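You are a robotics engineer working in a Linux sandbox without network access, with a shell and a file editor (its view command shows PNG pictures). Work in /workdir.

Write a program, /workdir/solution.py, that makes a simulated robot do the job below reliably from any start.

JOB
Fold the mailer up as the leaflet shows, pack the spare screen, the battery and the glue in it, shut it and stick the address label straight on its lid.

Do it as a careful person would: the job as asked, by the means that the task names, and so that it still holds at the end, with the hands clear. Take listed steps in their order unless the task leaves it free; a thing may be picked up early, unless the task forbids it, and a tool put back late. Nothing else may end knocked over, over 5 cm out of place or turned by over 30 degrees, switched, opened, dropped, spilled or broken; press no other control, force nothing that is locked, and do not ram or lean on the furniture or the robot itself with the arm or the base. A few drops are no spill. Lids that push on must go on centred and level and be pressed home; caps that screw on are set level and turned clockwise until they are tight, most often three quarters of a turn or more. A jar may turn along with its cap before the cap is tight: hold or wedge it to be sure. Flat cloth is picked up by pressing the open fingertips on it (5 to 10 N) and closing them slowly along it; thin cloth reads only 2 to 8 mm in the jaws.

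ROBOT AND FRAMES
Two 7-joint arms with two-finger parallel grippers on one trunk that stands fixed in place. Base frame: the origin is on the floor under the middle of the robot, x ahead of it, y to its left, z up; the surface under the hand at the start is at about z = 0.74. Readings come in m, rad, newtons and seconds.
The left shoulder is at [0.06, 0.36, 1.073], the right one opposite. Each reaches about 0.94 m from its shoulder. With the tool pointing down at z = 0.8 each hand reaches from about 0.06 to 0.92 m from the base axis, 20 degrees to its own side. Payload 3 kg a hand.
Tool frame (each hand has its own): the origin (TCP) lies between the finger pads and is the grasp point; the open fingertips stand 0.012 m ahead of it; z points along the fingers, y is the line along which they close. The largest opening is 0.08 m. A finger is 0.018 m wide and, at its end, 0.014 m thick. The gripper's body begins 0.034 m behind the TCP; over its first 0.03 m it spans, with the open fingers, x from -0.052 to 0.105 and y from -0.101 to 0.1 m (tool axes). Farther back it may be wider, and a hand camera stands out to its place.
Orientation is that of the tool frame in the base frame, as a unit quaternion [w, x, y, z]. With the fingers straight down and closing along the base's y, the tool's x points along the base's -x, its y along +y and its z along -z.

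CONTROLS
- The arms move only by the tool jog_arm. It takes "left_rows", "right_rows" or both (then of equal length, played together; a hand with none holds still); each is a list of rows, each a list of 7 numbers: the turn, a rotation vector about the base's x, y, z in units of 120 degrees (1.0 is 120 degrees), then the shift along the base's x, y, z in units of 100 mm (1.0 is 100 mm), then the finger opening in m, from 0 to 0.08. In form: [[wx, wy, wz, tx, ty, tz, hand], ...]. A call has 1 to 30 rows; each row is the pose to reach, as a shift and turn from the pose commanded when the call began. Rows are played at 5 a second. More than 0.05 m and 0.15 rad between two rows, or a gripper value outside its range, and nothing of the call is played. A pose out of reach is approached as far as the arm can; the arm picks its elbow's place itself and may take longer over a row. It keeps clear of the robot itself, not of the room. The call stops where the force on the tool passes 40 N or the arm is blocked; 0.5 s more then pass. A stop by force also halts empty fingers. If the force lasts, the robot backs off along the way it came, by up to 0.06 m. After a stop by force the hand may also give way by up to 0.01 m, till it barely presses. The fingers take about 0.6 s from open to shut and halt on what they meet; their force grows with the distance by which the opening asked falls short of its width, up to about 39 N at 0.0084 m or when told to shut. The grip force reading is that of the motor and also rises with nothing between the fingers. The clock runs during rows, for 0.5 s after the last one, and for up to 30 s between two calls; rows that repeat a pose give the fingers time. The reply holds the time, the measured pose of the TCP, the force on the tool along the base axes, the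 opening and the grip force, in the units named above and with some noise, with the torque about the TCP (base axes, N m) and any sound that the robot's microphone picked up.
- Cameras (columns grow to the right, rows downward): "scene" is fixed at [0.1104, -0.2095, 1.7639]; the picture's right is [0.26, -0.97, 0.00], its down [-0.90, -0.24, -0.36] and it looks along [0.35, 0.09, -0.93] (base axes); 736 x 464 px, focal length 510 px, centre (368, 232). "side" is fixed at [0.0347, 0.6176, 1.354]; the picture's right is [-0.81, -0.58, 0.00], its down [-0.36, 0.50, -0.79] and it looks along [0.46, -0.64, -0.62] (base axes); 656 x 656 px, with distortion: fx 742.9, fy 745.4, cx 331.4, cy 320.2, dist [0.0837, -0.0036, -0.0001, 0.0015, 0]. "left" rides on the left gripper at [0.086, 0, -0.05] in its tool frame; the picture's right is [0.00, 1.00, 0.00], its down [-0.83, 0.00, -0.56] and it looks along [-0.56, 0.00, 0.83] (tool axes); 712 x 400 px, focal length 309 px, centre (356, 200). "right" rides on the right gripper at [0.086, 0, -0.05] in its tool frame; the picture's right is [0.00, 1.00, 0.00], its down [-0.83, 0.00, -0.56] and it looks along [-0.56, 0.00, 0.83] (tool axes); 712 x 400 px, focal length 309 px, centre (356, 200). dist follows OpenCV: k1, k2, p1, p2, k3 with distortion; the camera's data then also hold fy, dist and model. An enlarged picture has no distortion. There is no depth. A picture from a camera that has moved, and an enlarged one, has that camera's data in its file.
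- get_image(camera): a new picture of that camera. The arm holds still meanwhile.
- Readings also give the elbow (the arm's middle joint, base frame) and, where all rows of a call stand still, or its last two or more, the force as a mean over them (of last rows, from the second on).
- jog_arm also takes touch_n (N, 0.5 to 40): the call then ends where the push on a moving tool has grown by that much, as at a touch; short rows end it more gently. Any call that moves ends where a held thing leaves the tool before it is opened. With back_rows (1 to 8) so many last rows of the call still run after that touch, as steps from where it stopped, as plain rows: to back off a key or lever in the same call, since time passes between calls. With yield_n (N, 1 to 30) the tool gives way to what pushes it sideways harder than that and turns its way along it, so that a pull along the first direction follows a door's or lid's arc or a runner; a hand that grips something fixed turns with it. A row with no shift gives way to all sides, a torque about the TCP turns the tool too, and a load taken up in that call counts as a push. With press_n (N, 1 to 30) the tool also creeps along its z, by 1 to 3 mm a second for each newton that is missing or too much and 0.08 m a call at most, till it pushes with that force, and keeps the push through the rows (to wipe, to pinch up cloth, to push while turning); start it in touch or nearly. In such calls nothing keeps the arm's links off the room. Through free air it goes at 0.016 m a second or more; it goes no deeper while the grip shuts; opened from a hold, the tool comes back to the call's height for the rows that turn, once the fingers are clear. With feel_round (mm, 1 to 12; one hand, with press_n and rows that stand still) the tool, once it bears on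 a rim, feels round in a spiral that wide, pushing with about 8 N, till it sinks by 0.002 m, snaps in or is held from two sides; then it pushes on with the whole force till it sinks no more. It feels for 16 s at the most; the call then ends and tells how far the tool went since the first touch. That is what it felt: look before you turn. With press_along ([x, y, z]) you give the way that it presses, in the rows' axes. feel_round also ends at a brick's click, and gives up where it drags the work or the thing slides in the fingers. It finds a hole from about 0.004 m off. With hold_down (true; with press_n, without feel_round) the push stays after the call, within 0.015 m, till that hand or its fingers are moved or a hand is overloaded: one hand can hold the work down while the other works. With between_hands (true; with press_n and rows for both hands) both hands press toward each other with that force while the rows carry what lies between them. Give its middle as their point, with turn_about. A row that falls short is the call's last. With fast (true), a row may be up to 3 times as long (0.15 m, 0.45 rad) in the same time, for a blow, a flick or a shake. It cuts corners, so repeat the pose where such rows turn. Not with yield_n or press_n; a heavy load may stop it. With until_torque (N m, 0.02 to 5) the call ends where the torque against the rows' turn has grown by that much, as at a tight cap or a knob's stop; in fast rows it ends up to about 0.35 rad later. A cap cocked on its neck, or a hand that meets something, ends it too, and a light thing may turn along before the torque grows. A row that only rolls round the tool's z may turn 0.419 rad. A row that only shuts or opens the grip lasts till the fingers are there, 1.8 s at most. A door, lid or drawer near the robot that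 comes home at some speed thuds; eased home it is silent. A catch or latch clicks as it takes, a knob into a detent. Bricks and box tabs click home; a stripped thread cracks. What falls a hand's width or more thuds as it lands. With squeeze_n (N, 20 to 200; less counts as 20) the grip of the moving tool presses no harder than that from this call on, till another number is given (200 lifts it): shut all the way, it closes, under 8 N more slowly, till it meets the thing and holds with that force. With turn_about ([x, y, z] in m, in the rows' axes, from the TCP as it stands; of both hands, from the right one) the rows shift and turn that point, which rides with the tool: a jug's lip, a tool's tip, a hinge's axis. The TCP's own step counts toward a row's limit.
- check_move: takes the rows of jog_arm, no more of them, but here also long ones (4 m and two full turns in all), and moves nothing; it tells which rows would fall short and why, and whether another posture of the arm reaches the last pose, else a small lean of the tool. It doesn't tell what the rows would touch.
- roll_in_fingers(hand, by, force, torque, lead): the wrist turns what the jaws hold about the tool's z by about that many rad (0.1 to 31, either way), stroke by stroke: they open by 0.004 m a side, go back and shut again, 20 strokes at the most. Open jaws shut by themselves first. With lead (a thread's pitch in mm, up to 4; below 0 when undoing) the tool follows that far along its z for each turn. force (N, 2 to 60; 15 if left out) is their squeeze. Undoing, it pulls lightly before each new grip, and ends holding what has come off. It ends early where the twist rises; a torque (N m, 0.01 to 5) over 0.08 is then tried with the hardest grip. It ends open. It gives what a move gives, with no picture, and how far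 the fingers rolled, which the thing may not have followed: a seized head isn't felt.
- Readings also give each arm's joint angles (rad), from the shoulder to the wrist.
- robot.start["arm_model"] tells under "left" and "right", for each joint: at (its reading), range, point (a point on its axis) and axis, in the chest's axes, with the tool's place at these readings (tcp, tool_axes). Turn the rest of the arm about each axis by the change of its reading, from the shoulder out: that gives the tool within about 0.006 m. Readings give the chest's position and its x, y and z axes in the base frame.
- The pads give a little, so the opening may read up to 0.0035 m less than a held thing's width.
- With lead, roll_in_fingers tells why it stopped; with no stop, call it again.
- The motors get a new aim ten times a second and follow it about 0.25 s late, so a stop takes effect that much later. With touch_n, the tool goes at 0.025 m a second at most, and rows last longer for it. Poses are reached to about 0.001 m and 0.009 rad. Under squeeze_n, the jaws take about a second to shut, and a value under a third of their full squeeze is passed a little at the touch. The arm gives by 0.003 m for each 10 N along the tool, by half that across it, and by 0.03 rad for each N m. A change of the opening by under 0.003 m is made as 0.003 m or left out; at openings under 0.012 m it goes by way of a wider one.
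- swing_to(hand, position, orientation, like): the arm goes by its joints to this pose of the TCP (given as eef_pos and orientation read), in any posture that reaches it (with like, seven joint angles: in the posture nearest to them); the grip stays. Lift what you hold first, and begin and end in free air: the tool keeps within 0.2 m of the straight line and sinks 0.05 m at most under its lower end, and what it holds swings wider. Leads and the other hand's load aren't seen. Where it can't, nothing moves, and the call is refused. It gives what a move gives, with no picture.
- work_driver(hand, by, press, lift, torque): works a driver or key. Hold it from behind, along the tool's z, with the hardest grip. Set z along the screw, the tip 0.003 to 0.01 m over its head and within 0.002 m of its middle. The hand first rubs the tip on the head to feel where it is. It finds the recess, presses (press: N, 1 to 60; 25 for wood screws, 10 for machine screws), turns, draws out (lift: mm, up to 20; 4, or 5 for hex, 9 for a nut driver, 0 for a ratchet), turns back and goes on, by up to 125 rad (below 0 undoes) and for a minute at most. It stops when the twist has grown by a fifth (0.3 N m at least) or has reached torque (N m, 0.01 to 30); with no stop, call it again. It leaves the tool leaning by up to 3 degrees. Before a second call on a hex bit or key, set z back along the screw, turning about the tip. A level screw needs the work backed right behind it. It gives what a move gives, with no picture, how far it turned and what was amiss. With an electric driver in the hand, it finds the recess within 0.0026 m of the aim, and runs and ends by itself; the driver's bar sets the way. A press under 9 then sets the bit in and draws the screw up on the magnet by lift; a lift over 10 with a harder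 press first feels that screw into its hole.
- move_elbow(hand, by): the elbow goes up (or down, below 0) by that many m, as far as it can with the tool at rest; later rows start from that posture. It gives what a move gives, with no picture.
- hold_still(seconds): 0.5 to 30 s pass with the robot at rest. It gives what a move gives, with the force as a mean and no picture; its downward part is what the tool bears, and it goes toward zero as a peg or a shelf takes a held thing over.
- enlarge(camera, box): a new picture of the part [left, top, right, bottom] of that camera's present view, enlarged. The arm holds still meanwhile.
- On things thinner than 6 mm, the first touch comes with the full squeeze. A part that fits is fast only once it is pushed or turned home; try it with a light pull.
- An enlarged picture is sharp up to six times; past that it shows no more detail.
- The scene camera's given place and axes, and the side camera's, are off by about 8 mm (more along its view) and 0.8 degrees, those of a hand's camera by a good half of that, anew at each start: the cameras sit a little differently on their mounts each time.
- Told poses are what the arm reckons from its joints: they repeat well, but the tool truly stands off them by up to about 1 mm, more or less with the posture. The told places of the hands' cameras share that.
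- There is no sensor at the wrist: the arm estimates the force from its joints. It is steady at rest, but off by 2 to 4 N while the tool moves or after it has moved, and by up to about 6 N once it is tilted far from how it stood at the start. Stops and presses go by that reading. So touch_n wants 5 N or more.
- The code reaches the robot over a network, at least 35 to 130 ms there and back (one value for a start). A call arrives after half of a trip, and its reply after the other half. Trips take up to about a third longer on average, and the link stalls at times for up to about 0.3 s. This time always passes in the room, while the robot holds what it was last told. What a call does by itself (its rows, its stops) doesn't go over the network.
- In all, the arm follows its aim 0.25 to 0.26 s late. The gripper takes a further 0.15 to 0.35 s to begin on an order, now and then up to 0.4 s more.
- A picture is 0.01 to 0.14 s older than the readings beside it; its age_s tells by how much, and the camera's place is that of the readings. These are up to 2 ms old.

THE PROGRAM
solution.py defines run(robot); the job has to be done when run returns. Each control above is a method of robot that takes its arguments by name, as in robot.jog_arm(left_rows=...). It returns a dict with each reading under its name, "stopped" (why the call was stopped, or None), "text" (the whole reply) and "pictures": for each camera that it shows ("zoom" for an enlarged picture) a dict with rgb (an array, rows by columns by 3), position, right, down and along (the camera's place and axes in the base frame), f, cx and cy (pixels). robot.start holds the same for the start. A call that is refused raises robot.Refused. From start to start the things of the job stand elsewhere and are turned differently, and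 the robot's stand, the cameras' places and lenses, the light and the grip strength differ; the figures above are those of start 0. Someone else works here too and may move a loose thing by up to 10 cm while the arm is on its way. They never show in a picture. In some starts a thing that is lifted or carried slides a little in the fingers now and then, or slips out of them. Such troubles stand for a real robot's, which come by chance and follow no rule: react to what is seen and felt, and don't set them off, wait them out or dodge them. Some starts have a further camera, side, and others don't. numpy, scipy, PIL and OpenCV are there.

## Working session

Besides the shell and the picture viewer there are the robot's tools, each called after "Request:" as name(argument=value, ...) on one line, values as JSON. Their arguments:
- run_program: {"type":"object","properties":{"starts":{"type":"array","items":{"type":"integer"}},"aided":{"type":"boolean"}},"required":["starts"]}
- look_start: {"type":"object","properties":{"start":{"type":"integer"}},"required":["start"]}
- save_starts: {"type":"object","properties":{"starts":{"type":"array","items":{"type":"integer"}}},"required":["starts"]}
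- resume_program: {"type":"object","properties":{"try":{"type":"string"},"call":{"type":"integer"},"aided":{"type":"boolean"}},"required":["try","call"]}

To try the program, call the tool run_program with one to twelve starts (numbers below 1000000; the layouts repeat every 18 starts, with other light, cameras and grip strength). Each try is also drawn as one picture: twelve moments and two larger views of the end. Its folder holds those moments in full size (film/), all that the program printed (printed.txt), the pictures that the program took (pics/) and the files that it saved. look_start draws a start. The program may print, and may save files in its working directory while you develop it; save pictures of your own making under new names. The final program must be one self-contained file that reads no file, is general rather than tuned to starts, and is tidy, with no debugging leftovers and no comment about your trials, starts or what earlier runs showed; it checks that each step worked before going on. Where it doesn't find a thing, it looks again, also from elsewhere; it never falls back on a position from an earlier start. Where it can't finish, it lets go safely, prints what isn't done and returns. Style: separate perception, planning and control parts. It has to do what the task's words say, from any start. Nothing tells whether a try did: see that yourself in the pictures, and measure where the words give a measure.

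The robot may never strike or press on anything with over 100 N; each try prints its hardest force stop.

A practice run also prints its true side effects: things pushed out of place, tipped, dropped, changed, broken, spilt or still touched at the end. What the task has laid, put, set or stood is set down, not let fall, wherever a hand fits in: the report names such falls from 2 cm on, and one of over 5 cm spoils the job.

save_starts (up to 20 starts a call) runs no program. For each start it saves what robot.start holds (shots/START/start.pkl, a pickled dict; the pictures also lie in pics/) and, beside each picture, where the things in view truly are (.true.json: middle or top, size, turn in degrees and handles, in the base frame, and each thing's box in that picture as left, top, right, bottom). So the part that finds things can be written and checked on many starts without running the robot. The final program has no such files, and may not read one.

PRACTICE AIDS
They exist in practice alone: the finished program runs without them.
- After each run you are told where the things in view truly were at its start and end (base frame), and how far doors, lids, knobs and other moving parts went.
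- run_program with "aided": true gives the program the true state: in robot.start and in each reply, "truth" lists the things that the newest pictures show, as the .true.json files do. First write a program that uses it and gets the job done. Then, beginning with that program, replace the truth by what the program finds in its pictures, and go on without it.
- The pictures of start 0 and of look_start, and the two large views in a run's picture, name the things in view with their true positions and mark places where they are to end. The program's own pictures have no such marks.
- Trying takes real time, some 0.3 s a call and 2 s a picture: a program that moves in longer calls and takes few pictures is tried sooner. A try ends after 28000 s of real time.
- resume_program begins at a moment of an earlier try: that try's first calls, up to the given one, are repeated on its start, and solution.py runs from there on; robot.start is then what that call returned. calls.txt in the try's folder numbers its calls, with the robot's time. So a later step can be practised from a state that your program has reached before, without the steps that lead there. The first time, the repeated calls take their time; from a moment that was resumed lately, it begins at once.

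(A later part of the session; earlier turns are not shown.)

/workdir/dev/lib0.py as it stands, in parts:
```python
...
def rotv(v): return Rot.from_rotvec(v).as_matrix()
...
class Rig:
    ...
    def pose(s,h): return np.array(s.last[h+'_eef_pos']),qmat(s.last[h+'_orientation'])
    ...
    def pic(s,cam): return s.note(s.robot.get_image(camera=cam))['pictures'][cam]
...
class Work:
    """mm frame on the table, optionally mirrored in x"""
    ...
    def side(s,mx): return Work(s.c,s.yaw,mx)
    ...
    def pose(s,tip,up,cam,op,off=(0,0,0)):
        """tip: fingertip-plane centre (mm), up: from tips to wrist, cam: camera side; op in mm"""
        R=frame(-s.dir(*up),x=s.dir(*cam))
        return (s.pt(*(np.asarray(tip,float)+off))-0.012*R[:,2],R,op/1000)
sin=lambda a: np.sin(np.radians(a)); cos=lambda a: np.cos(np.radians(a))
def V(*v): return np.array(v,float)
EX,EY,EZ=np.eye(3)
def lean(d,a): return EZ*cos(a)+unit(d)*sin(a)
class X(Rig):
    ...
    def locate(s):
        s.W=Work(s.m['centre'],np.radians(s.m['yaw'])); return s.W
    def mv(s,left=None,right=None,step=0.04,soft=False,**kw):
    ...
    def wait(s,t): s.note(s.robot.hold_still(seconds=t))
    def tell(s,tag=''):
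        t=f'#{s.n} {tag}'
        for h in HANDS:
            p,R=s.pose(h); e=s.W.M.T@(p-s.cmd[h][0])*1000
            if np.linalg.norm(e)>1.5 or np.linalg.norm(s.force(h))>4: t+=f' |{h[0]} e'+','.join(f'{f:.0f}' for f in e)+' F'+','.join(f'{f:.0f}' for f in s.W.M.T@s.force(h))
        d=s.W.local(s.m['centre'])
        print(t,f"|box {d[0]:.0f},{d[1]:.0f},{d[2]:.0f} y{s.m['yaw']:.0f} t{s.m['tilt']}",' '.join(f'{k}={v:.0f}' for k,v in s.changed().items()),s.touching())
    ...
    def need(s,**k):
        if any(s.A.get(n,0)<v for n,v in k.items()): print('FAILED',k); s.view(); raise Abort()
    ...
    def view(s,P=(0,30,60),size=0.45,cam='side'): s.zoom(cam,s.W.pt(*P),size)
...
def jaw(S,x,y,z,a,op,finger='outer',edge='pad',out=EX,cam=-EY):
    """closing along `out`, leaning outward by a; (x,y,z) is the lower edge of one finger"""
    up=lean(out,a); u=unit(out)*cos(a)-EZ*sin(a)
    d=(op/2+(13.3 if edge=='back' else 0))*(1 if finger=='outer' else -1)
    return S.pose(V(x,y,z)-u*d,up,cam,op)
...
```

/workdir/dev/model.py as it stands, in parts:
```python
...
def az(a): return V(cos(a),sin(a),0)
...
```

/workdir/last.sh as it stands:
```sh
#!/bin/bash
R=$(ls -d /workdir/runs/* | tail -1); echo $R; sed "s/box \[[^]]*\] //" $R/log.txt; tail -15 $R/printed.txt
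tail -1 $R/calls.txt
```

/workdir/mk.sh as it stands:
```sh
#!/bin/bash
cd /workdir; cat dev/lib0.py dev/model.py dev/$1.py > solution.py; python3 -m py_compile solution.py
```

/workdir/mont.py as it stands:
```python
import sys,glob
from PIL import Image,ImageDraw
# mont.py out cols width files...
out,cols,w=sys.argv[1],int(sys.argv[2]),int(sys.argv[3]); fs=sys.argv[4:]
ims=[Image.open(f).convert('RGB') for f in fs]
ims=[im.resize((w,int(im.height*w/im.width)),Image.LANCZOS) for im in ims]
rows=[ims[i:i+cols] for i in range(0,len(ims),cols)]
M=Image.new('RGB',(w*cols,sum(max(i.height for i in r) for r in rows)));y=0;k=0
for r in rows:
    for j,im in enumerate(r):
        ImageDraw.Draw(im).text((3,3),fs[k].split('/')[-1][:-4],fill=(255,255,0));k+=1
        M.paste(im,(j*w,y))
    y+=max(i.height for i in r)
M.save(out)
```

```bash
cd /workdir; for r in runs/0[0-6]*; do if [ -f $r/log.txt ]; then n=$(grep -cE "[LR]top=(1[6-9]|[2-9][0-9])" $r/log.txt); [ $n -gt 0 ] && echo $r $n; fi; done; sed 's/box \[[^]]*\] //' runs/063*/log.txt | cut -c1-200 | head; 
```

```text
runs/037_start14 5
runs/064_start14 1
runs/066_start14 1
runs/067_start14 6
runs/068_start14 5
#3 preload |l e-7,-1,2 F-17,-1,9 |r e6,1,2 F16,-2,6 |box -1,1,2 y-86 t0 Rbe=74 Rfe=78 F=77 B=75 T=15 Lfe=77 Lbe=73 [l Liw:-2 table:0 Ltop:2] [r Riw:-1 table:0 Rtop:2]
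#4 (3, 7, 11, 16, 21) |l e-8,-1,1 F-18,-2,5 |r e8,1,1 F19,-3,4 |box 0,1,1 y-86 t0 Riw=10 Liw=10 Rtop=7 Ltop=7 [l Liw:-1] [r Riw:-2]
#5 (26, 31, 36, 41, 46, 51) |l e-7,-1,4 F-17,-4,18 |r e5,1,6 F16,-3,17 |box 0,1,2 y-86 t0 Riw=50 Liw=48 Rtop=1 Ltop=1 [l Liw:-1] [r Riw:-2]
#6 released |l e-2,-1,-0 F-1,0,0 |box -1,1,1 y-86 t0 Riw=22 Liw=21 
#7 ready |box -1,1,1 y-86 t0  
STOP 8 stopped in row 4 (left hand): the force on the tool passed its limit at 40 N (the readings are from after the stop); the commanded pose is now the measured one
#8 ABORT |l e0,0,0 F-5,-2,2 |box 1,2,1 y-86 t0 Riw=35 Liw=37 Rtop=4 Ltop=4 [l Liw:-5] [r Riw:-6]
```

```bash
cd /workdir; cat > dev/z9.py <<'EOF'
def main(robot):
    g=X(robot,14); W=g.W; L,R=W.side(-1),W.side(1); Y=-3; g.A.update(F=76,B=70,T=15)
    P=lambda S,x,z,a,op: jaw(S,x,Y,z,a,op)
    g.cmd['right']=list(P(R,91,38,32,42))
    g.mv(right=[P(R,90.5,38,24,40)]); g.tell('loose')
    g.mv(left=[P(L,105,46,45,50),P(L,122,44,45,50),P(L,148,43,45,50),P(L,190,50,45,50),P(L,215,70,40,50),P(L,215,150,20,50)],step=0.02); g.tell('left off'); g.A['Low']=43
    Fr=lambda x,y,z: L.pose((x,y-53.3,z),lean(EX,30),EX,80)
    g.mv(left=[L.pose((120,-20,170),lean(EX,20),az(-45),80),Fr(70,-50,170),Fr(50,-80,110),Fr(50,-80,50)]); g.tell('front')
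    g.mv(left=[Fr(50,-64,50),Fr(50,-48,50)],step=0.006); g.tell('F pushed')
    g.mv(left=[Fr(50,-75,50)],step=0.01); g.tell('F released')
    Tu=lambda x,y,z: L.pose((x,y+13.3,z),lean(EX,30),EX,0)
    g.mv(left=[Fr(60,-70,110),Fr(70,-10,170),Tu(130,0,200),Tu(150,130,220),Tu(45,130,198)]); g.tell('back')
    for y in (70,42,32,22):
        g.mv(left=[Tu(45,y,200)],step=0.012); g.tell(y)
    Q=lambda z,op=10,t=0: R.pose((85.3,-22,z),lean(-EY,t),-EY,op)
    g.mv(right=[jaw(R,90.5,-12,33,10,30),Q(30)],step=0.008); g.tell('pinch')
    for z in (26,22,19,16,13,13):
        g.mv(right=[Q(z)],step=0.008); g.wait(3); g.tell((z,g.last['right_opening'],g.last['right_gripper_force']))
    g.wait(20); g.tell('held')
    g.pic('right')
    g.mv(right=[Q(24),Q(26,30)]); g.tell('released'); g.pic('right')
EOF
./mk.sh z9
```

```text
(no output)
```

Request:
resume_program(try="066_start14", call=105, aided=true)

```text
start 14: the program ran to its end; ended at 380 s after 28 calls; force stops 0; side effects: order mailer flap is still touched; order mailer right inner is still touched; picture: runs/077_start14/film.png
truly, at the start (base frame, m): mailer middle [0.449, 0.106, 0.741], turned -86.0 degrees; spare screen middle [0.583, 0.398, 0.748], turned -55.0 degrees; mailer inside top [0.453, 0.106, 0.743], turned -86.0 degrees; battery middle [0.48, 0.523, 0.748], turned -6.0 degrees; glue middle [0.7, 0.265, 0.749], turned -145.0 degrees; address label middle [0.588, -0.326, 0.815], turned -82.0 degrees; mailer left inner wall middle [0.435, 0.297, 0.741], turned to -0.0 degrees (shut 90.0, open 0.0); label feeder middle [0.628, -0.32, 0.777], turned -82.0 degrees; mailer right lid wing middle [0.616, 0.017, 0.741], turned to 0.0 degrees (shut 90.0, open 0.0); mailer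 left wall top middle [0.437, 0.262, 0.741], turned to -0.0 degrees (shut 90.0, open 0.0); mailer right back ear middle [0.536, 0.005, 0.741], turned to 0.0 degrees (shut 90.0, open 0.0); mailer left outer wall middle [0.44, 0.226, 0.741], turned to -0.0 degrees (shut 90.0, open 0.0); mailer right inner wall middle [0.463, -0.086, 0.741], turned to -0.0 degrees (shut 90.0, open 0.0); mailer left back ear middle [0.521, 0.217, 0.741], turned to 0.0 degrees (shut 90.0, open 0.0); mailer right wall top middle [0.46, -0.051, 0.741], turned to -0.0 degrees (shut 90.0, open 0.0); mailer right outer wall middle [0.457, -0.015, 0.741], turned to -0.0 degrees (shut 90.0, open 0.0)
truly, at the end (base frame, m): mailer middle [0.436, 0.069, 0.741], turned -84.0 degrees; spare screen middle [0.583, 0.398, 0.748], turned -55.0 degrees; battery middle [0.48, 0.523, 0.748], turned -6.0 degrees; glue middle [0.7, 0.265, 0.749], turned -145.0 degrees; address label middle [0.588, -0.326, 0.815], turned -82.0 degrees; mailer right inner wall middle [0.443, -0.004, 0.781], turned to 104.3 degrees (shut 90.0, open 0.0); mailer right outer wall middle [0.445, -0.02, 0.774], turned to 88.7 degrees (shut 90.0, open 0.0); mailer right front ear middle [0.414, -0.019, 0.774], turned to 89.2 degrees (shut 90.0, open 0.0); mailer right wall top middle [0.445, -0.018, 0.809], turned to 55.5 degrees (shut 90.0, open 0.0); mailer tuck flap middle [0.48, 0.073, 0.928], turned to 15.5 degrees (shut 90.0, open 0.0); mailer front wall middle [0.384, 0.063, 0.774], turned to 84.9 degrees (shut 90.0, open 0.0); mailer right lid wing middle [0.501, -0.026, 0.853], turned to 0.0 degrees (shut 90.0, open 0.0); mailer back wall middle [0.489, 0.074, 0.774], turned to 82.9 degrees (shut 90.0, open 0.0); mailer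 left lid wing middle [0.48, 0.174, 0.853], turned to 0.1 degrees (shut 90.0, open 0.0); mailer lid middle [0.491, 0.074, 0.853], turned to 9.4 degrees (shut 90.0, open 0.0); mailer left front ear middle [0.396, 0.154, 0.774], turned to 78.0 degrees (shut 90.0, open 0.0)
truly, parts that move: mailer left inner wall turns from 90 (shut) to 0 (open) degrees: -0 at the start, -0 to 87.3 on the way, 45.6 at the end; mailer right lid wing turns from 90 (shut) to 0 (open) degrees: 0 at the start, 0 to 0 on the way, 0 at the end; mailer left wall top turns from 90 (shut) to 0 (open) degrees: -0 at the start, -0 to 13.7 on the way, 4.1 at the end; mailer right back ear turns from 90 (shut) to 0 (open) degrees: 0 at the start, 0 to 89.9 on the way, 89.2 at the end; mailer left outer wall turns from 90 (shut) to 0 (open) degrees: -0 at the start, -0 to 87.2 on the way, 42 at the end; mailer right inner wall turns from 90 (shut) to 0 (open) degrees: -0 at the start, -0 to 122.8 on the way, 104.3 at the end; mailer left back ear turns from 90 (shut) to 0 (open) degrees: 0 at the start, 0 to 88.2 on the way, 87.7 at the end; mailer right wall top turns from 90 (shut) to 0 (open) degrees: -0 at the start, -0 to 69.8 on the way, 55.5 at the end
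```

```bash
cd /workdir; ./last.sh | cut -c1-250; python3 mont.py /tmp/m.png 2 700 $(ls -d runs/* | tail -1)/pics/*.png
```

```text
/workdir/runs/077_start14
#2 loose |box 0,0,1 y-86 t0 Ltop=4 Rtop=10 Riw=112 Liw=60 Row=90 Rfe=90 Low=86 Rbe=90 Lfe=88 Lbe=88 F=76 B=70 T=15 [l Low:-0 Liw:0] [r Row:0 Riw:1]
#3 left off |box -2,0,1 y-86 t0 Riw=115 Liw=46 Row=88 [r Riw:0 Row:1]
#4 front |box -3,0,1 y-86 t0 Rtop=8 Riw=116 Row=85 Rfe=88 Low=43 Rbe=87 Lfe=77 [r Row:0 Riw:0] [arms blade/blade:39]
#5 F pushed |l e0,-0,1 F-2,-3,4 |box -4,3,1 y-88 t0 Lfe=87 F=92 [l F:-2] [r Riw:0 Row:1] [arms blade/blade:30]
#6 F released |box -4,3,1 y-88 t0 Lfe=80 F=86 [r Row:0 Riw:1] [arms blade/blade:37]
#7 back |box -5,2,1 y-88 t0 Riw=118 Row=83 [r Row:1 Riw:1]
#8 70 |r e-0,-1,1 F1,-1,4 |box -4,-1,1 y-85 t0 B=72 T=19 LID=11 [l T:-3] [r Row:0 Riw:1]
#9 42 |box -4,-6,2 y-83 t1 LID=19 [l T:-0] [r Riw:0 Row:1]
#10 32 |l e0,0,0 F-3,-1,2 |box -5,-8,3 y-81 t1 LID=21 [l T:0] [r Riw:0 Row:1]
#11 22 |box -5,-11,3 y-79 t1 Row=85 LID=24 [l T:1] [r Riw:0 Row:1]
     > the right wrist leant on something, up to 4 N
#12 pinch |r e-2,1,4 F-0,2,8 |box -0,-18,1 y-85 t0 Rtop=52 Riw=123 Row=90 Rfe=90 Rbe=90 B=80 T=17 LID=15 [l T:0] [r wrist/T:-13 Row:-0 Riw:-0 Rtop:-0]
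#14 (26, 0.0103, 2.7) |r e-0,-0,2 F2,1,5 |box 1,-18,1 y-85 t0 Rtop=58 Riw=120 [l T:-0] [r wrist/T:-12 Row:-1 Rtop:-0 Riw:0]
#16 (22, 0.0103, 3.2) |r e-0,-0,3 F4,-0,9 |box 1,-18,1 y-85 t0  [l T:-0] [r wrist/T:-12 Row:-1 slab/Rtop:-0 slab/Riw:-0 Rtop:-0 Riw:0]
#18 (19, 0.0106, 3.7) |r e-0,0,5 F4,-2,15 |box 1,-18,1 y-85 t0 Rtop=64 Riw=114 B=82 LID=12 [l T:0] [r wrist/T:-12 Row:-1 Rtop:-1 slab/Rtop:-0 slab/Riw:-0 Riw:0]
#20 (16, 0.0106, 4.7) |r e-0,0,8 F3,-2,20 |box 1,-18,2 y-85 t0 Rtop=70 Riw=109 [l T:1] [r wrist/T:-13 Rtop:-1 Row:-1 slab/Rtop:-0 slab/Riw:-0 Riw:0 wrist/LID:2 wrist/Rwing:2]
#22 (13, 0.0106, 5.0) |r e-1,1,11 F5,-3,26 |box -0,-17,2 y-85 t0  [l T:-0] [r wrist/T:-12 Riw:-0 slab/Rtop:-0 slab/Riw:-0 Row:-0 Rtop:-0]
#24 (13, 0.0106, 4.2) |r e-1,1,11 F6,-3,25 |box -0,-17,1 y-85 t0  [l T:-0] [r wrist/T:-13 Row:-0 Rtop:-0 Riw:-0 slab/Rtop:-0 slab/Riw:-0 wrist/LID:2]
#25 held |r e-1,1,11 F4,-2,24 |box -1,-17,1 y-85 t0  [l T:0] [r wrist/T:-13 Riw:-1 slab/Rtop:-0 slab/Riw:-0 Row:0 Rtop:0 wrist/LID:1 wrist/Rwing:1 slab/Row:2]
#27 released |box 5,-19,1 y-84 t0 Rtop=56 Riw=104 Row=89 [r wrist/T:-16 wrist/LID:-0 Riw:-0 wrist/Rwing:0 slab/Rtop:0 slab/Riw:0]
133 380.4 s get_image
```

```bash
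cd /workdir; tail -17 runs/077*/calls.txt | tr '\n' ';'; cat > dev/z9.py <<'EOF'
def main(robot):
    g=X(robot,14); W=g.W; R=Work((0.456,0.075),np.radians(-86)); g.A.update(F=85,B=82,T=15,Low=43)
    p=g.cmd['right'][0].copy(); Rr=g.cmd['right'][1]
    Q=lambda dz,op: (p+[0,0,dz/1000],Rr,op/1000)
    for q in ((-8,10),(-8,6),(-8,6),(-12,6),(-12,9.3),(-12,9.3),(-15,9.3)):
        g.mv(right=[Q(*q)],step=0.008); g.wait(1); g.tell((q,g.last['right_opening'],g.last['right_gripper_force']))
    g.pic('right')
    g.mv(right=[Q(0,9.3),Q(3,30)]); g.tell('released'); g.pic('right')
EOF
./mk.sh z9
```

```text
117 332.4 s jog_arm;118 333.1 s jog_arm;119 336.7 s hold_still;120 337.4 s jog_arm;121 341.0 s hold_still;122 341.7 s jog_arm;123 345.3 s hold_still;124 346.1 s jog_arm;125 349.6 s hold_still;126 350.4 s jog_arm;127 353.9 s hold_still;128 354.7 s jog_arm;129 358.2 s hold_still;130 378.8 s hold_still;131 378.9 s get_image;132 380.3 s jog_arm;133 380.4 s get_image;
```

Request:
resume_program(try="077_start14", call=125, aided=true)

```text
start 14: the program ran to its end; ended at 352 s after 3 calls; force stops 1, the hardest at 41 N; side effects: order mailer flap is still touched; order mailer right side is still touched; order mailer right inner is still touched; order mailer right roll is still touched; picture: runs/078_start14/film.png
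truly, at the start (base frame, m): mailer middle [0.449, 0.106, 0.741], turned -86.0 degrees; spare screen middle [0.583, 0.398, 0.748], turned -55.0 degrees; mailer inside top [0.453, 0.106, 0.743], turned -86.0 degrees; battery middle [0.48, 0.523, 0.748], turned -6.0 degrees; glue middle [0.7, 0.265, 0.749], turned -145.0 degrees; address label middle [0.588, -0.326, 0.815], turned -82.0 degrees; mailer left inner wall middle [0.435, 0.297, 0.741], turned to -0.0 degrees (shut 90.0, open 0.0); label feeder middle [0.628, -0.32, 0.777], turned -82.0 degrees; mailer right lid wing middle [0.616, 0.017, 0.741], turned to 0.0 degrees (shut 90.0, open 0.0); mailer left wall top middle [0.437, 0.262, 0.741], turned to -0.0 degrees (shut 90.0, open 0.0); mailer right back ear middle [0.536, 0.005, 0.741], turned to 0.0 degrees (shut 90.0, open 0.0); mailer left outer wall middle [0.44, 0.226, 0.741], turned to -0.0 degrees (shut 90.0, open 0.0); mailer right inner wall middle [0.463, -0.086, 0.741], turned to -0.0 degrees (shut 90.0, open 0.0); mailer left back ear middle [0.521, 0.217, 0.741], turned to 0.0 degrees (shut 90.0, open 0.0); mailer right wall top middle [0.46, -0.051, 0.741], turned to -0.0 degrees (shut 90.0, open 0.0); mailer right outer wall middle [0.457, -0.015, 0.741], turned to -0.0 degrees (shut 90.0, open 0.0)
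truly, at the end (base frame, m): mailer middle [0.437, 0.074, 0.742], turned -85.0 degrees; spare screen middle [0.583, 0.398, 0.748], turned -55.0 degrees; mailer inside top [0.441, 0.074, 0.743], turned -85.0 degrees; battery middle [0.48, 0.523, 0.748], turned -6.0 degrees; glue middle [0.7, 0.265, 0.749], turned -145.0 degrees; address label middle [0.588, -0.326, 0.815], turned -82.0 degrees; mailer right inner wall middle [0.444, -0.008, 0.777], turned to 109.2 degrees (shut 90.0, open 0.0); mailer right outer wall middle [0.445, -0.014, 0.774], turned to 89.9 degrees (shut 90.0, open 0.0); mailer right front ear middle [0.415, -0.014, 0.774], turned to 89.5 degrees (shut 90.0, open 0.0); mailer right wall top middle [0.445, -0.011, 0.808], turned to 70.3 degrees (shut 90.0, open 0.0); mailer right back ear middle [0.476, -0.008, 0.775], turned to 89.5 degrees (shut 90.0, open 0.0); mailer tuck flap middle [0.479, 0.078, 0.928], turned to 16.1 degrees (shut 90.0, open 0.0); mailer front wall middle [0.385, 0.069, 0.774], turned to 85.0 degrees (shut 90.0, open 0.0); mailer right lid wing middle [0.501, -0.021, 0.853], turned to 0.0 degrees (shut 90.0, open 0.0); mailer back wall middle [0.49, 0.079, 0.774], turned to 82.6 degrees (shut 90.0, open 0.0); mailer lid middle [0.491, 0.079, 0.853], turned to 10.5 degrees (shut 90.0, open 0.0)
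truly, parts that move: mailer left inner wall turns from 90 (shut) to 0 (open) degrees: -0 at the start, -0 to 60.1 on the way, 45.6 at the end; mailer right lid wing turns from 90 (shut) to 0 (open) degrees: 0 at the start, 0 to 0 on the way, 0 at the end; mailer left wall top turns from 90 (shut) to 0 (open) degrees: -0 at the start, -0 to 4.1 on the way, 4.1 at the end; mailer right back ear turns from 90 (shut) to 0 (open) degrees: 0 at the start, 0 to 89.9 on the way, 89.5 at the end; mailer left outer wall turns from 90 (shut) to 0 (open) degrees: -0 at the start, -0 to 86 on the way, 42 at the end; mailer right inner wall turns from 90 (shut) to 0 (open) degrees: -0 at the start, -0 to 122.8 on the way, 109.2 at the end; mailer left back ear turns from 90 (shut) to 0 (open) degrees: 0 at the start, 0 to 87.7 on the way, 87.7 at the end; mailer right wall top turns from 90 (shut) to 0 (open) degrees: -0 at the start, -0 to 70.3 on the way, 70.3 at the end
```

```bash
cd /workdir; ./last.sh | cut -c1-250; python3 mont.py /tmp/m.png 2 700 $(ls -d runs/* | tail -1)/pics/*.png
```

```text
/workdir/runs/078_start14
STOP 2 stopped in row 1 (right hand): the force on the tool passed its limit at 41 N (the readings are from after the stop); the commanded pose is now the measured one
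#2 ABORT |r e0,0,0 F1,-3,4 |box 0,0,2 y-85 t0 Riw=109 Row=90 Rfe=90 Rtop=70 Rbe=89 T=16 F=85 B=82 LID=10 Low=43 [l T:-1] [r wrist/T:-10 slab/Rtop:-0 slab/Riw:-0 Riw:-0 Row:0 Rtop:0]
128 351.9 s enlarge
```

```bash
cd /workdir; sed -i 's/for q in ((-8,10),(-8,6),(-8,6),(-12,6),(-12,9.3),(-12,9.3),(-15,9.3)):/for q in ((0,6),(0,6),(-3,6),(-3,9.3),(-3,9.3),(-5,9.3)):/; s/Q(0,9.3),Q(3,30)/Q(8,9.3),Q(11,30)/' dev/z9.py; ./mk.sh z9
```

```text
(no output)
```

Request:
resume_program(try="077_start14", call=125, aided=true)

```text
start 14: the program ran to its end; ended at 368 s after 16 calls; force stops 0; side effects: order mailer flap is still touched; picture: runs/079_start14/film.png
truly, at the start (base frame, m): mailer middle [0.449, 0.106, 0.741], turned -86.0 degrees; spare screen middle [0.583, 0.398, 0.748], turned -55.0 degrees; mailer inside top [0.453, 0.106, 0.743], turned -86.0 degrees; battery middle [0.48, 0.523, 0.748], turned -6.0 degrees; glue middle [0.7, 0.265, 0.749], turned -145.0 degrees; address label middle [0.588, -0.326, 0.815], turned -82.0 degrees; mailer left inner wall middle [0.435, 0.297, 0.741], turned to -0.0 degrees (shut 90.0, open 0.0); label feeder middle [0.628, -0.32, 0.777], turned -82.0 degrees; mailer right lid wing middle [0.616, 0.017, 0.741], turned to 0.0 degrees (shut 90.0, open 0.0); mailer left wall top middle [0.437, 0.262, 0.741], turned to -0.0 degrees (shut 90.0, open 0.0); mailer right back ear middle [0.536, 0.005, 0.741], turned to 0.0 degrees (shut 90.0, open 0.0); mailer left outer wall middle [0.44, 0.226, 0.741], turned to -0.0 degrees (shut 90.0, open 0.0); mailer right inner wall middle [0.463, -0.086, 0.741], turned to -0.0 degrees (shut 90.0, open 0.0); mailer left back ear middle [0.521, 0.217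, 0.741], turned to 0.0 degrees (shut 90.0, open 0.0); mailer right wall top middle [0.46, -0.051, 0.741], turned to -0.0 degrees (shut 90.0, open 0.0); mailer right outer wall middle [0.457, -0.015, 0.741], turned to -0.0 degrees (shut 90.0, open 0.0)
truly, at the end (base frame, m): mailer middle [0.438, 0.073, 0.742], turned -85.0 degrees; spare screen middle [0.583, 0.398, 0.748], turned -55.0 degrees; mailer inside top [0.442, 0.073, 0.743], turned -85.0 degrees; battery middle [0.48, 0.523, 0.748], turned -6.0 degrees; glue middle [0.7, 0.265, 0.749], turned -145.0 degrees; address label middle [0.588, -0.326, 0.815], turned -82.0 degrees; mailer right inner wall middle [0.446, -0.008, 0.775], turned to 90.5 degrees (shut 90.0, open 0.0); mailer right outer wall middle [0.446, -0.015, 0.774], turned to 89.5 degrees (shut 90.0, open 0.0); mailer right front ear middle [0.417, -0.014, 0.774], turned to 89.4 degrees (shut 90.0, open 0.0); mailer right wall top middle [0.446, -0.012, 0.807], turned to 88.8 degrees (shut 90.0, open 0.0); mailer right back ear middle [0.475, -0.009, 0.774], turned to 89.4 degrees (shut 90.0, open 0.0); mailer tuck flap middle [0.478, 0.077, 0.928], turned to 14.5 degrees (shut 90.0, open 0.0); mailer front wall middle [0.388, 0.068, 0.774], turned to 87.0 degrees (shut 90.0, open 0.0); mailer right lid wing middle [0.498, -0.023, 0.853], turned to 0.0 degrees (shut 90.0, open 0.0); mailer back wall middle [0.489, 0.078, 0.774], turned to 86.1 degrees (shut 90.0, open 0.0); mailer lid middle [0.489, 0.078, 0.854], turned to 6.9 degrees (shut 90.0, open 0.0)
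truly, parts that move: mailer left inner wall turns from 90 (shut) to 0 (open) degrees: -0 at the start, -0 to -0 on the way, -0 at the end; mailer right lid wing turns from 90 (shut) to 0 (open) degrees: 0 at the start, 0 to 0 on the way, 0 at the end; mailer left wall top turns from 90 (shut) to 0 (open) degrees: -0 at the start, -0 to -0 on the way, -0 at the end; mailer right back ear turns from 90 (shut) to 0 (open) degrees: 0 at the start, 0 to 89.8 on the way, 89.4 at the end; mailer left outer wall turns from 90 (shut) to 0 (open) degrees: -0 at the start, -0 to -0 on the way, -0 at the end; mailer right inner wall turns from 90 (shut) to 0 (open) degrees: -0 at the start, -0 to 110.7 on the way, 90.5 at the end; mailer left back ear turns from 90 (shut) to 0 (open) degrees: 0 at the start, 0 to 0 on the way, 0 at the end; mailer right wall top turns from 90 (shut) to 0 (open) degrees: -0 at the start, -0 to 90.3 on the way, 88.8 at the end
```

```bash
cd /workdir; ./last.sh | cut -c1-250; python3 mont.py /tmp/m.png 2 700 $(ls -d runs/* | tail -1)/pics/*.png
```

```text
/workdir/runs/079_start14
#3 ((0, 6), 0.0091, 22.2) |r e-0,0,0 F5,-2,22 |box 0,1,1 y-85 t0 Riw=108 Row=90 Rfe=90 Rtop=72 Rbe=90 T=16 F=85 B=82 LID=11 Low=43 [l T:-0] [r wrist/T:-12 Row:-1 Rtop:-1 slab/Riw:-0 slab/Rtop:-0 Riw:0]
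#5 ((0, 6), 0.0091, 21.7) |r e-0,0,0 F4,-2,22 |box 0,1,1 y-85 t0  [l T:0] [r wrist/T:-12 Row:-1 Rtop:-1 slab/Riw:-0 slab/Rtop:-0 Riw:0]
#7 ((-3, 6), 0.0091, 21.3) |r e-1,0,3 F5,-4,27 |box 0,1,1 y-85 t0  [l T:-0] [r wrist/T:-13 Row:-1 Rtop:-1 slab/Rtop:-0 slab/Riw:-0 Riw:0 slab/Row:2 wrist/LID:2 wrist/Rwing:2]
#9 ((-3, 9.3), 0.0095, 4.4) |r e-1,1,3 F1,-1,1 |box -1,1,1 y-85 t0 Riw=111 Rtop=69 [l T:-1] [r wrist/T:-12 Rtop:-0 Riw:-0 slab/Rtop:-0 slab/Riw:-0 Row:0 wrist/LID:2 wrist/Rwing:2]
#11 ((-3, 9.3), 0.0095, 4.4) |r e-1,1,3 F1,-1,1 |box -1,1,1 y-85 t0  [l T:-1] [r wrist/T:-12 Riw:-0 Rtop:-0 slab/Rtop:-0 slab/Riw:-0 Row:0 wrist/Rwing:2 wrist/LID:2]
     > heard: click
#13 ((-5, 9.3), 0.0099, 6.2) |r e-1,1,3 F5,-1,24 |box -1,1,1 y-85 t0 Riw=90 Rtop=90 F=87 B=86 LID=7 [l T:-1] [r wrist/T:-13 Row:-0 Rtop:-0 wrist/Rwing:-0 wrist/LID:-0 slab/Rtop:-0 slab/Riw:-0 slab/Row:-0 Riw:-0]
resync right
#15 released |box 1,1,2 y-85 t0 T=14 [l T:-0] [r wrist/T:-13 wrist/LID:-1 wrist/Rwing:-0]
141 367.7 s get_image
```

```bash
cd /workdir; cat >> dev/model.py <<'EOF'
def claw(S,x,z,a,op,t=0,Y=-12,finger='outer',edge='pad'):
    """jaw across a side wall, leaning outward by a and toward the front by t"""
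    Rx=rotv(np.radians(t)*EX); up=Rx@lean(EX,a); u=Rx@V(cos(a),0,-sin(a))
    d=(op/2+(13.3 if edge=='back' else 0))*(1 if finger=='outer' else -1)
    return S.pose(V(x,Y,z)-u*d,up,Rx@-EY,op)
EOF
cat > dev/w2.py <<'EOF'
def lock(g,S,h):
    go=lambda *P,**k: g.mv(**{h:list(P)},**k)
    go(claw(S,90.3,40,0,24,8),claw(S,90.1,31,0,9.3,8),step=0.008); g.wait(0.5); g.tell(('pinch',g.last[h+'_opening'],g.last[h+'_gripper_force']))
    for z in (22,16,13):
        r=go(claw(S,90.1,z,0,9.3,8),step=0.004); g.tell((z,g.last[h+'_opening'],g.last[h+'_gripper_force']))
        if 'click' in r['text']: break
    go(claw(S,90.1,28,0,9.3,8),claw(S,100,30,0,30,8)); g.tell('released')
def main(robot):
    g=X(robot,14); W=g.W; L,R=W.side(-1),W.side(1); g.A.update(F=78,B=75,T=15,Lfe=77,Rfe=78,Lbe=73,Rbe=74)
    def both(f,**k): g.mv(left=f(L),right=f(R),**k)
    E=lambda S,x,z,a,op,Y=-12: claw(S,x,z,a,op,0,Y,'inner','back')
    both(lambda S:[E(S,*q) for q in ((219,24,27,0,-3),(209,39,35,0,-5),(194,52,42,0,-8),(178,62,45,0),(157,76,45,25),(132,86,45,50))],step=0.012); g.tell('lifted')
    both(lambda S:[claw(S,*q) for q in ((148,43,45,50),(122,44,45,50),(105,46,45,50),(91,48,45,48))],step=0.012); g.tell('up')
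    g.mv(left=[claw(L,91,50,55,50)],step=0.012)
    g.mv(right=[claw(R,91,47,30,43,3),claw(R,90.5,48,15,39,6),claw(R,90.3,50,3,36,8)],step=0.008); g.tell('loose')
    g.mv(left=[claw(L,*q) for q in ((105,46,45,50),(122,44,45,50),(148,43,45,50),(190,50,45,50),(215,70,40,50),(215,150,20,50))],step=0.02); g.tell('left off'); g.A['Low']=43
    Fr=lambda x,y,z: L.pose((x,y-53.3,z),lean(EX,38),EX,80)
    g.mv(left=[L.pose((140,-20,170),lean(EX,25),az(-45),80),Fr(80,-40,150),Fr(55,-80,100),Fr(55,-80,50)]); g.tell('front')
    g.mv(left=[Fr(55,-64,50),Fr(55,-49,50)],step=0.006); g.tell('F pushed')
    g.mv(left=[Fr(55,-75,50)],step=0.01); g.tell('F released')
    Tu=lambda x,y,z: L.pose((x,y+13.3,z),lean(EX,35),EX,0)
    g.mv(left=[Fr(60,-70,110),Fr(70,-10,170),Tu(130,0,200),Tu(150,130,220),Tu(45,130,198)]); g.tell('back')
    for y in (70,45,32):
        g.mv(left=[Tu(45,y,200)],step=0.012); g.tell(y)
    lock(g,R,'right'); g.need(Rtop=85)
    g.mv(left=[Tu(45,70,200)])
    W=g.locate(); L,R=W.side(-1),W.side(1)
    g.mv(right=[claw(R,100,60,0,50,8),claw(R,100,60,30,50,4),claw(R,90.5,50,55,50)]); g.tell('stop')
    g.mv(left=[Tu(150,80,220),L.pose((170,0,190),lean(EX,25),az(-45),50),claw(L,215,150,20,50),claw(L,215,70,40,50),claw(L,190,50,45,50)]); g.tell('claw')
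    g.mv(left=[claw(L,*q) for q in ((148,43,45,50),(122,44,45,50),(105,46,45,50),(91,48,45,48))],step=0.012); g.tell('up')
    g.mv(left=[claw(L,91,47,30,43,3),claw(L,90.5,48,15,39,6),claw(L,90.3,50,3,36,8)],step=0.008); g.tell('loose')
    lock(g,L,'left')
    g.mv(left=[claw(L,100,110,0,30,8),claw(L,200,140,10,30,8)],right=[claw(R,120,70,50,50),claw(R,200,120,20,50)]); g.tell('done'); g.view((0,0,60),0.35)
EOF
./mk.sh w2
```

```text
(no output)
```

Request:
resume_program(try="063_start14", call=95, aided=true)

```text
start 14: the program ran to its end; ended at 343 s after 24 calls; force stops 1, the hardest at 45 N; side effects: order mailer right side is still touched; order mailer left roll is still touched; order mailer left inner is still touched; picture: runs/080_start14/film.png
truly, at the start (base frame, m): mailer middle [0.449, 0.106, 0.741], turned -86.0 degrees; spare screen middle [0.583, 0.398, 0.748], turned -55.0 degrees; mailer inside top [0.453, 0.106, 0.743], turned -86.0 degrees; battery middle [0.48, 0.523, 0.748], turned -6.0 degrees; glue middle [0.7, 0.265, 0.749], turned -145.0 degrees; address label middle [0.588, -0.326, 0.815], turned -82.0 degrees; mailer left inner wall middle [0.435, 0.297, 0.741], turned to -0.0 degrees (shut 90.0, open 0.0); label feeder middle [0.628, -0.32, 0.777], turned -82.0 degrees; mailer right lid wing middle [0.616, 0.017, 0.741], turned to 0.0 degrees (shut 90.0, open 0.0); mailer left wall top middle [0.437, 0.262, 0.741], turned to -0.0 degrees (shut 90.0, open 0.0); mailer right back ear middle [0.536, 0.005, 0.741], turned to 0.0 degrees (shut 90.0, open 0.0); mailer left outer wall middle [0.44, 0.226, 0.741], turned to -0.0 degrees (shut 90.0, open 0.0); mailer right inner wall middle [0.463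, -0.086, 0.741], turned to -0.0 degrees (shut 90.0, open 0.0); mailer left back ear middle [0.521, 0.217, 0.741], turned to 0.0 degrees (shut 90.0, open 0.0); mailer right wall top middle [0.46, -0.051, 0.741], turned to -0.0 degrees (shut 90.0, open 0.0); mailer right outer wall middle [0.457, -0.015, 0.741], turned to -0.0 degrees (shut 90.0, open 0.0)
truly, at the end (base frame, m): mailer middle [0.45, 0.061, 0.755], turned -83.0 degrees; spare screen middle [0.583, 0.398, 0.748], turned -55.0 degrees; mailer inside top [0.454, 0.061, 0.756], turned -83.0 degrees; battery middle [0.48, 0.523, 0.748], turned -6.0 degrees; glue middle [0.7, 0.265, 0.749], turned -145.0 degrees; address label middle [0.588, -0.326, 0.815], turned -82.0 degrees; mailer left inner wall middle [0.434, 0.192, 0.827], turned to 44.3 degrees (shut 90.0, open 0.0); mailer right wall top middle [0.459, -0.013, 0.832], turned to 86.6 degrees (shut 90.0, open 0.0); mailer right outer wall middle [0.46, -0.021, 0.801], turned to 90.0 degrees (shut 90.0, open 0.0); mailer right inner wall middle [0.459, -0.014, 0.801], turned to 92.8 degrees (shut 90.0, open 0.0); mailer right front ear middle [0.431, -0.021, 0.799], turned to 89.5 degrees (shut 90.0, open 0.0); mailer left wall top middle [0.434, 0.192, 0.793], turned to 0.6 degrees (shut 90.0, open 0.0); mailer left outer wall middle [0.436, 0.168, 0.766], turned to 58.0 degrees (shut 90.0, open 0.0); mailer left front ear middle [0.41, 0.147, 0.773], turned to 85.4 degrees (shut 90.0, open 0.0); mailer left back ear middle [0.467, 0.154, 0.773], turned to 85.4 degrees (shut 90.0, open 0.0); mailer left lid wing middle [0.487, 0.183, 0.85], turned to 0.1 degrees (shut 90.0, open 0.0)
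truly, parts that move: mailer left inner wall turns from 90 (shut) to 0 (open) degrees: -0 at the start, -0 to 73.1 on the way, 44.3 at the end; mailer right lid wing turns from 90 (shut) to 0 (open) degrees: 0 at the start, 0 to 0 on the way, 0 at the end; mailer left wall top turns from 90 (shut) to 0 (open) degrees: -0 at the start, -0 to 14.1 on the way, 0.6 at the end; mailer right back ear turns from 90 (shut) to 0 (open) degrees: 0 at the start, 0 to 90 on the way, 89.5 at the end; mailer left outer wall turns from 90 (shut) to 0 (open) degrees: -0 at the start, -0 to 87.1 on the way, 58 at the end; mailer right inner wall turns from 90 (shut) to 0 (open) degrees: -0 at the start, -0 to 124.8 on the way, 92.8 at the end; mailer left back ear turns from 90 (shut) to 0 (open) degrees: 0 at the start, 0 to 88.2 on the way, 85.4 at the end; mailer right wall top turns from 90 (shut) to 0 (open) degrees: -0 at the start, -0 to 89.9 on the way, 86.6 at the end
```

```bash
cd /workdir; ./last.sh | cut -c1-250; python3 mont.py /tmp/m.png 2 700 $(ls -d runs/* | tail -1)/pics/*.png
```

```text
/workdir/runs/080_start14
#2 lifted |l e0,0,0 F-2,-3,2 |box 1,-6,1 y-86 t0 Liw=68 Riw=68 Ltop=14 Rtop=14 Low=30 Row=30 Lfe=77 Rfe=78 Rbe=74 Lbe=73 F=79 B=74 T=15 [l Liw:1] [r Riw:1]
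#3 up |l e-1,0,1 F-3,-2,4 |box 1,-5,1 y-86 t0 Liw=73 Riw=72 Ltop=6 Rtop=6 Low=87 Row=89 Lfe=88 Rfe=89 Rbe=89 Lbe=88 F=76 B=71 [l Liw:-0 Low:0] [r Row:0 Riw:1]
#5 loose |box 2,-5,1 y-86 t0 Liw=59 Riw=116 Ltop=5 Rtop=10 [l Liw:0 Low:0] [r Row:-1 Rtop:0 Riw:0]
#6 left off |box -0,-6,1 y-86 t0 Liw=42 Riw=118 B=69 [r Row:-0 Riw:0 Rtop:0]
#7 front |r e1,0,1 F1,-4,2 |box -1,-7,1 y-86 t0 Riw=120 Rtop=8 Low=43 Row=87 Lfe=77 [l F:-1] [r Row:-1 Rtop:-1 Riw:0] [arms l6/blade:45]
#8 F pushed |l e-1,-0,1 F-3,-3,4 |box -1,1,1 y-90 t0 Riw=122 Low=41 Lfe=87 F=92 [l F:-1] [r Row:-0 Rtop:-0 Riw:1]
#9 F released |box -2,1,1 y-90 t0 Lfe=80 F=86 [r Row:-0 Rtop:-0 Riw:0] [arms l6/blade:45]
#10 back |box -3,-1,1 y-89 t0 Rbe=88 [r Rtop:-1 Row:-0 Riw:0]
#11 70 |box -1,-4,1 y-87 t0 B=78 [l T:-9] [r Rtop:-1 Row:-1 Riw:0]
#12 45 |box -2,-5,1 y-86 t0 B=85 LID=4 [l T:-2] [r Row:-0 Rtop:-0 Riw:1]
#13 32 |box -3,-7,2 y-85 t0 B=87 LID=5 [l T:-1] [r Rtop:0 Row:0 Riw:0]
#15 ('pinch', 0.0103, 8.1) |r e-1,1,5 F0,0,11 |box -0,-6,2 y-84 t0 Rtop=55 Row=90 Rbe=90 [l T:-1] [r Row:-0 Rtop:-0 Riw:-0]
#16 (22, 0.0099, 6.5) |r e1,0,5 F4,-3,16 |box 2,-6,2 y-84 t0 Riw=120 Rtop=59 [l T:-1] [r slab/Rtop:-1 slab/Riw:-1 Row:-1 Rtop:-1 Riw:0]
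#17 (16, 0.0099, 7.8) |r e1,1,10 F4,-5,24 |box 2,-6,2 y-84 t0 Riw=107 Rtop=73 [l T:-1] [r Row:-1 Rtop:-1 slab/Riw:-1 slab/Rtop:-1 Riw:0 slab/Row:2]
     > heard: click
#18 (13, 0.0099, 7.3) |r e1,1,11 F6,-6,30 |box 1,-6,2 y-84 t0 Riw=90 Rtop=90 [r Riw:-1 Row:-0 Rtop:-0 slab/Riw:-0 slab/Rtop:-0 slab/Row:-0 slab/Rfe:1]
#19 released |box 0,-9,1 y-83 t0 Rtop=88 LID=2 [l T:-2]
#21 stop |box 0,0,1 y-83 t0  [r Row:1]
#22 claw |box 0,0,1 y-83 t0 Ltop=1 Low=28 Lfe=77 F=88 [r Row:1]
STOP 23 stopped in row 10 (left hand): the force on the tool passed its limit at 45 N (the readings are from after the stop); the commanded pose is now the measured one
#23 ABORT |l e0,0,0 F-5,-1,4 |r e9,1,1 F3,-1,1 |box 15,3,15 y-83 t9 Liw=44 Riw=93 Rtop=87 Low=58 Lfe=85 Lbe=85 [l Liw:-10] [r Row:-3 Rfe:-1]
119 343.3 s enlarge
```

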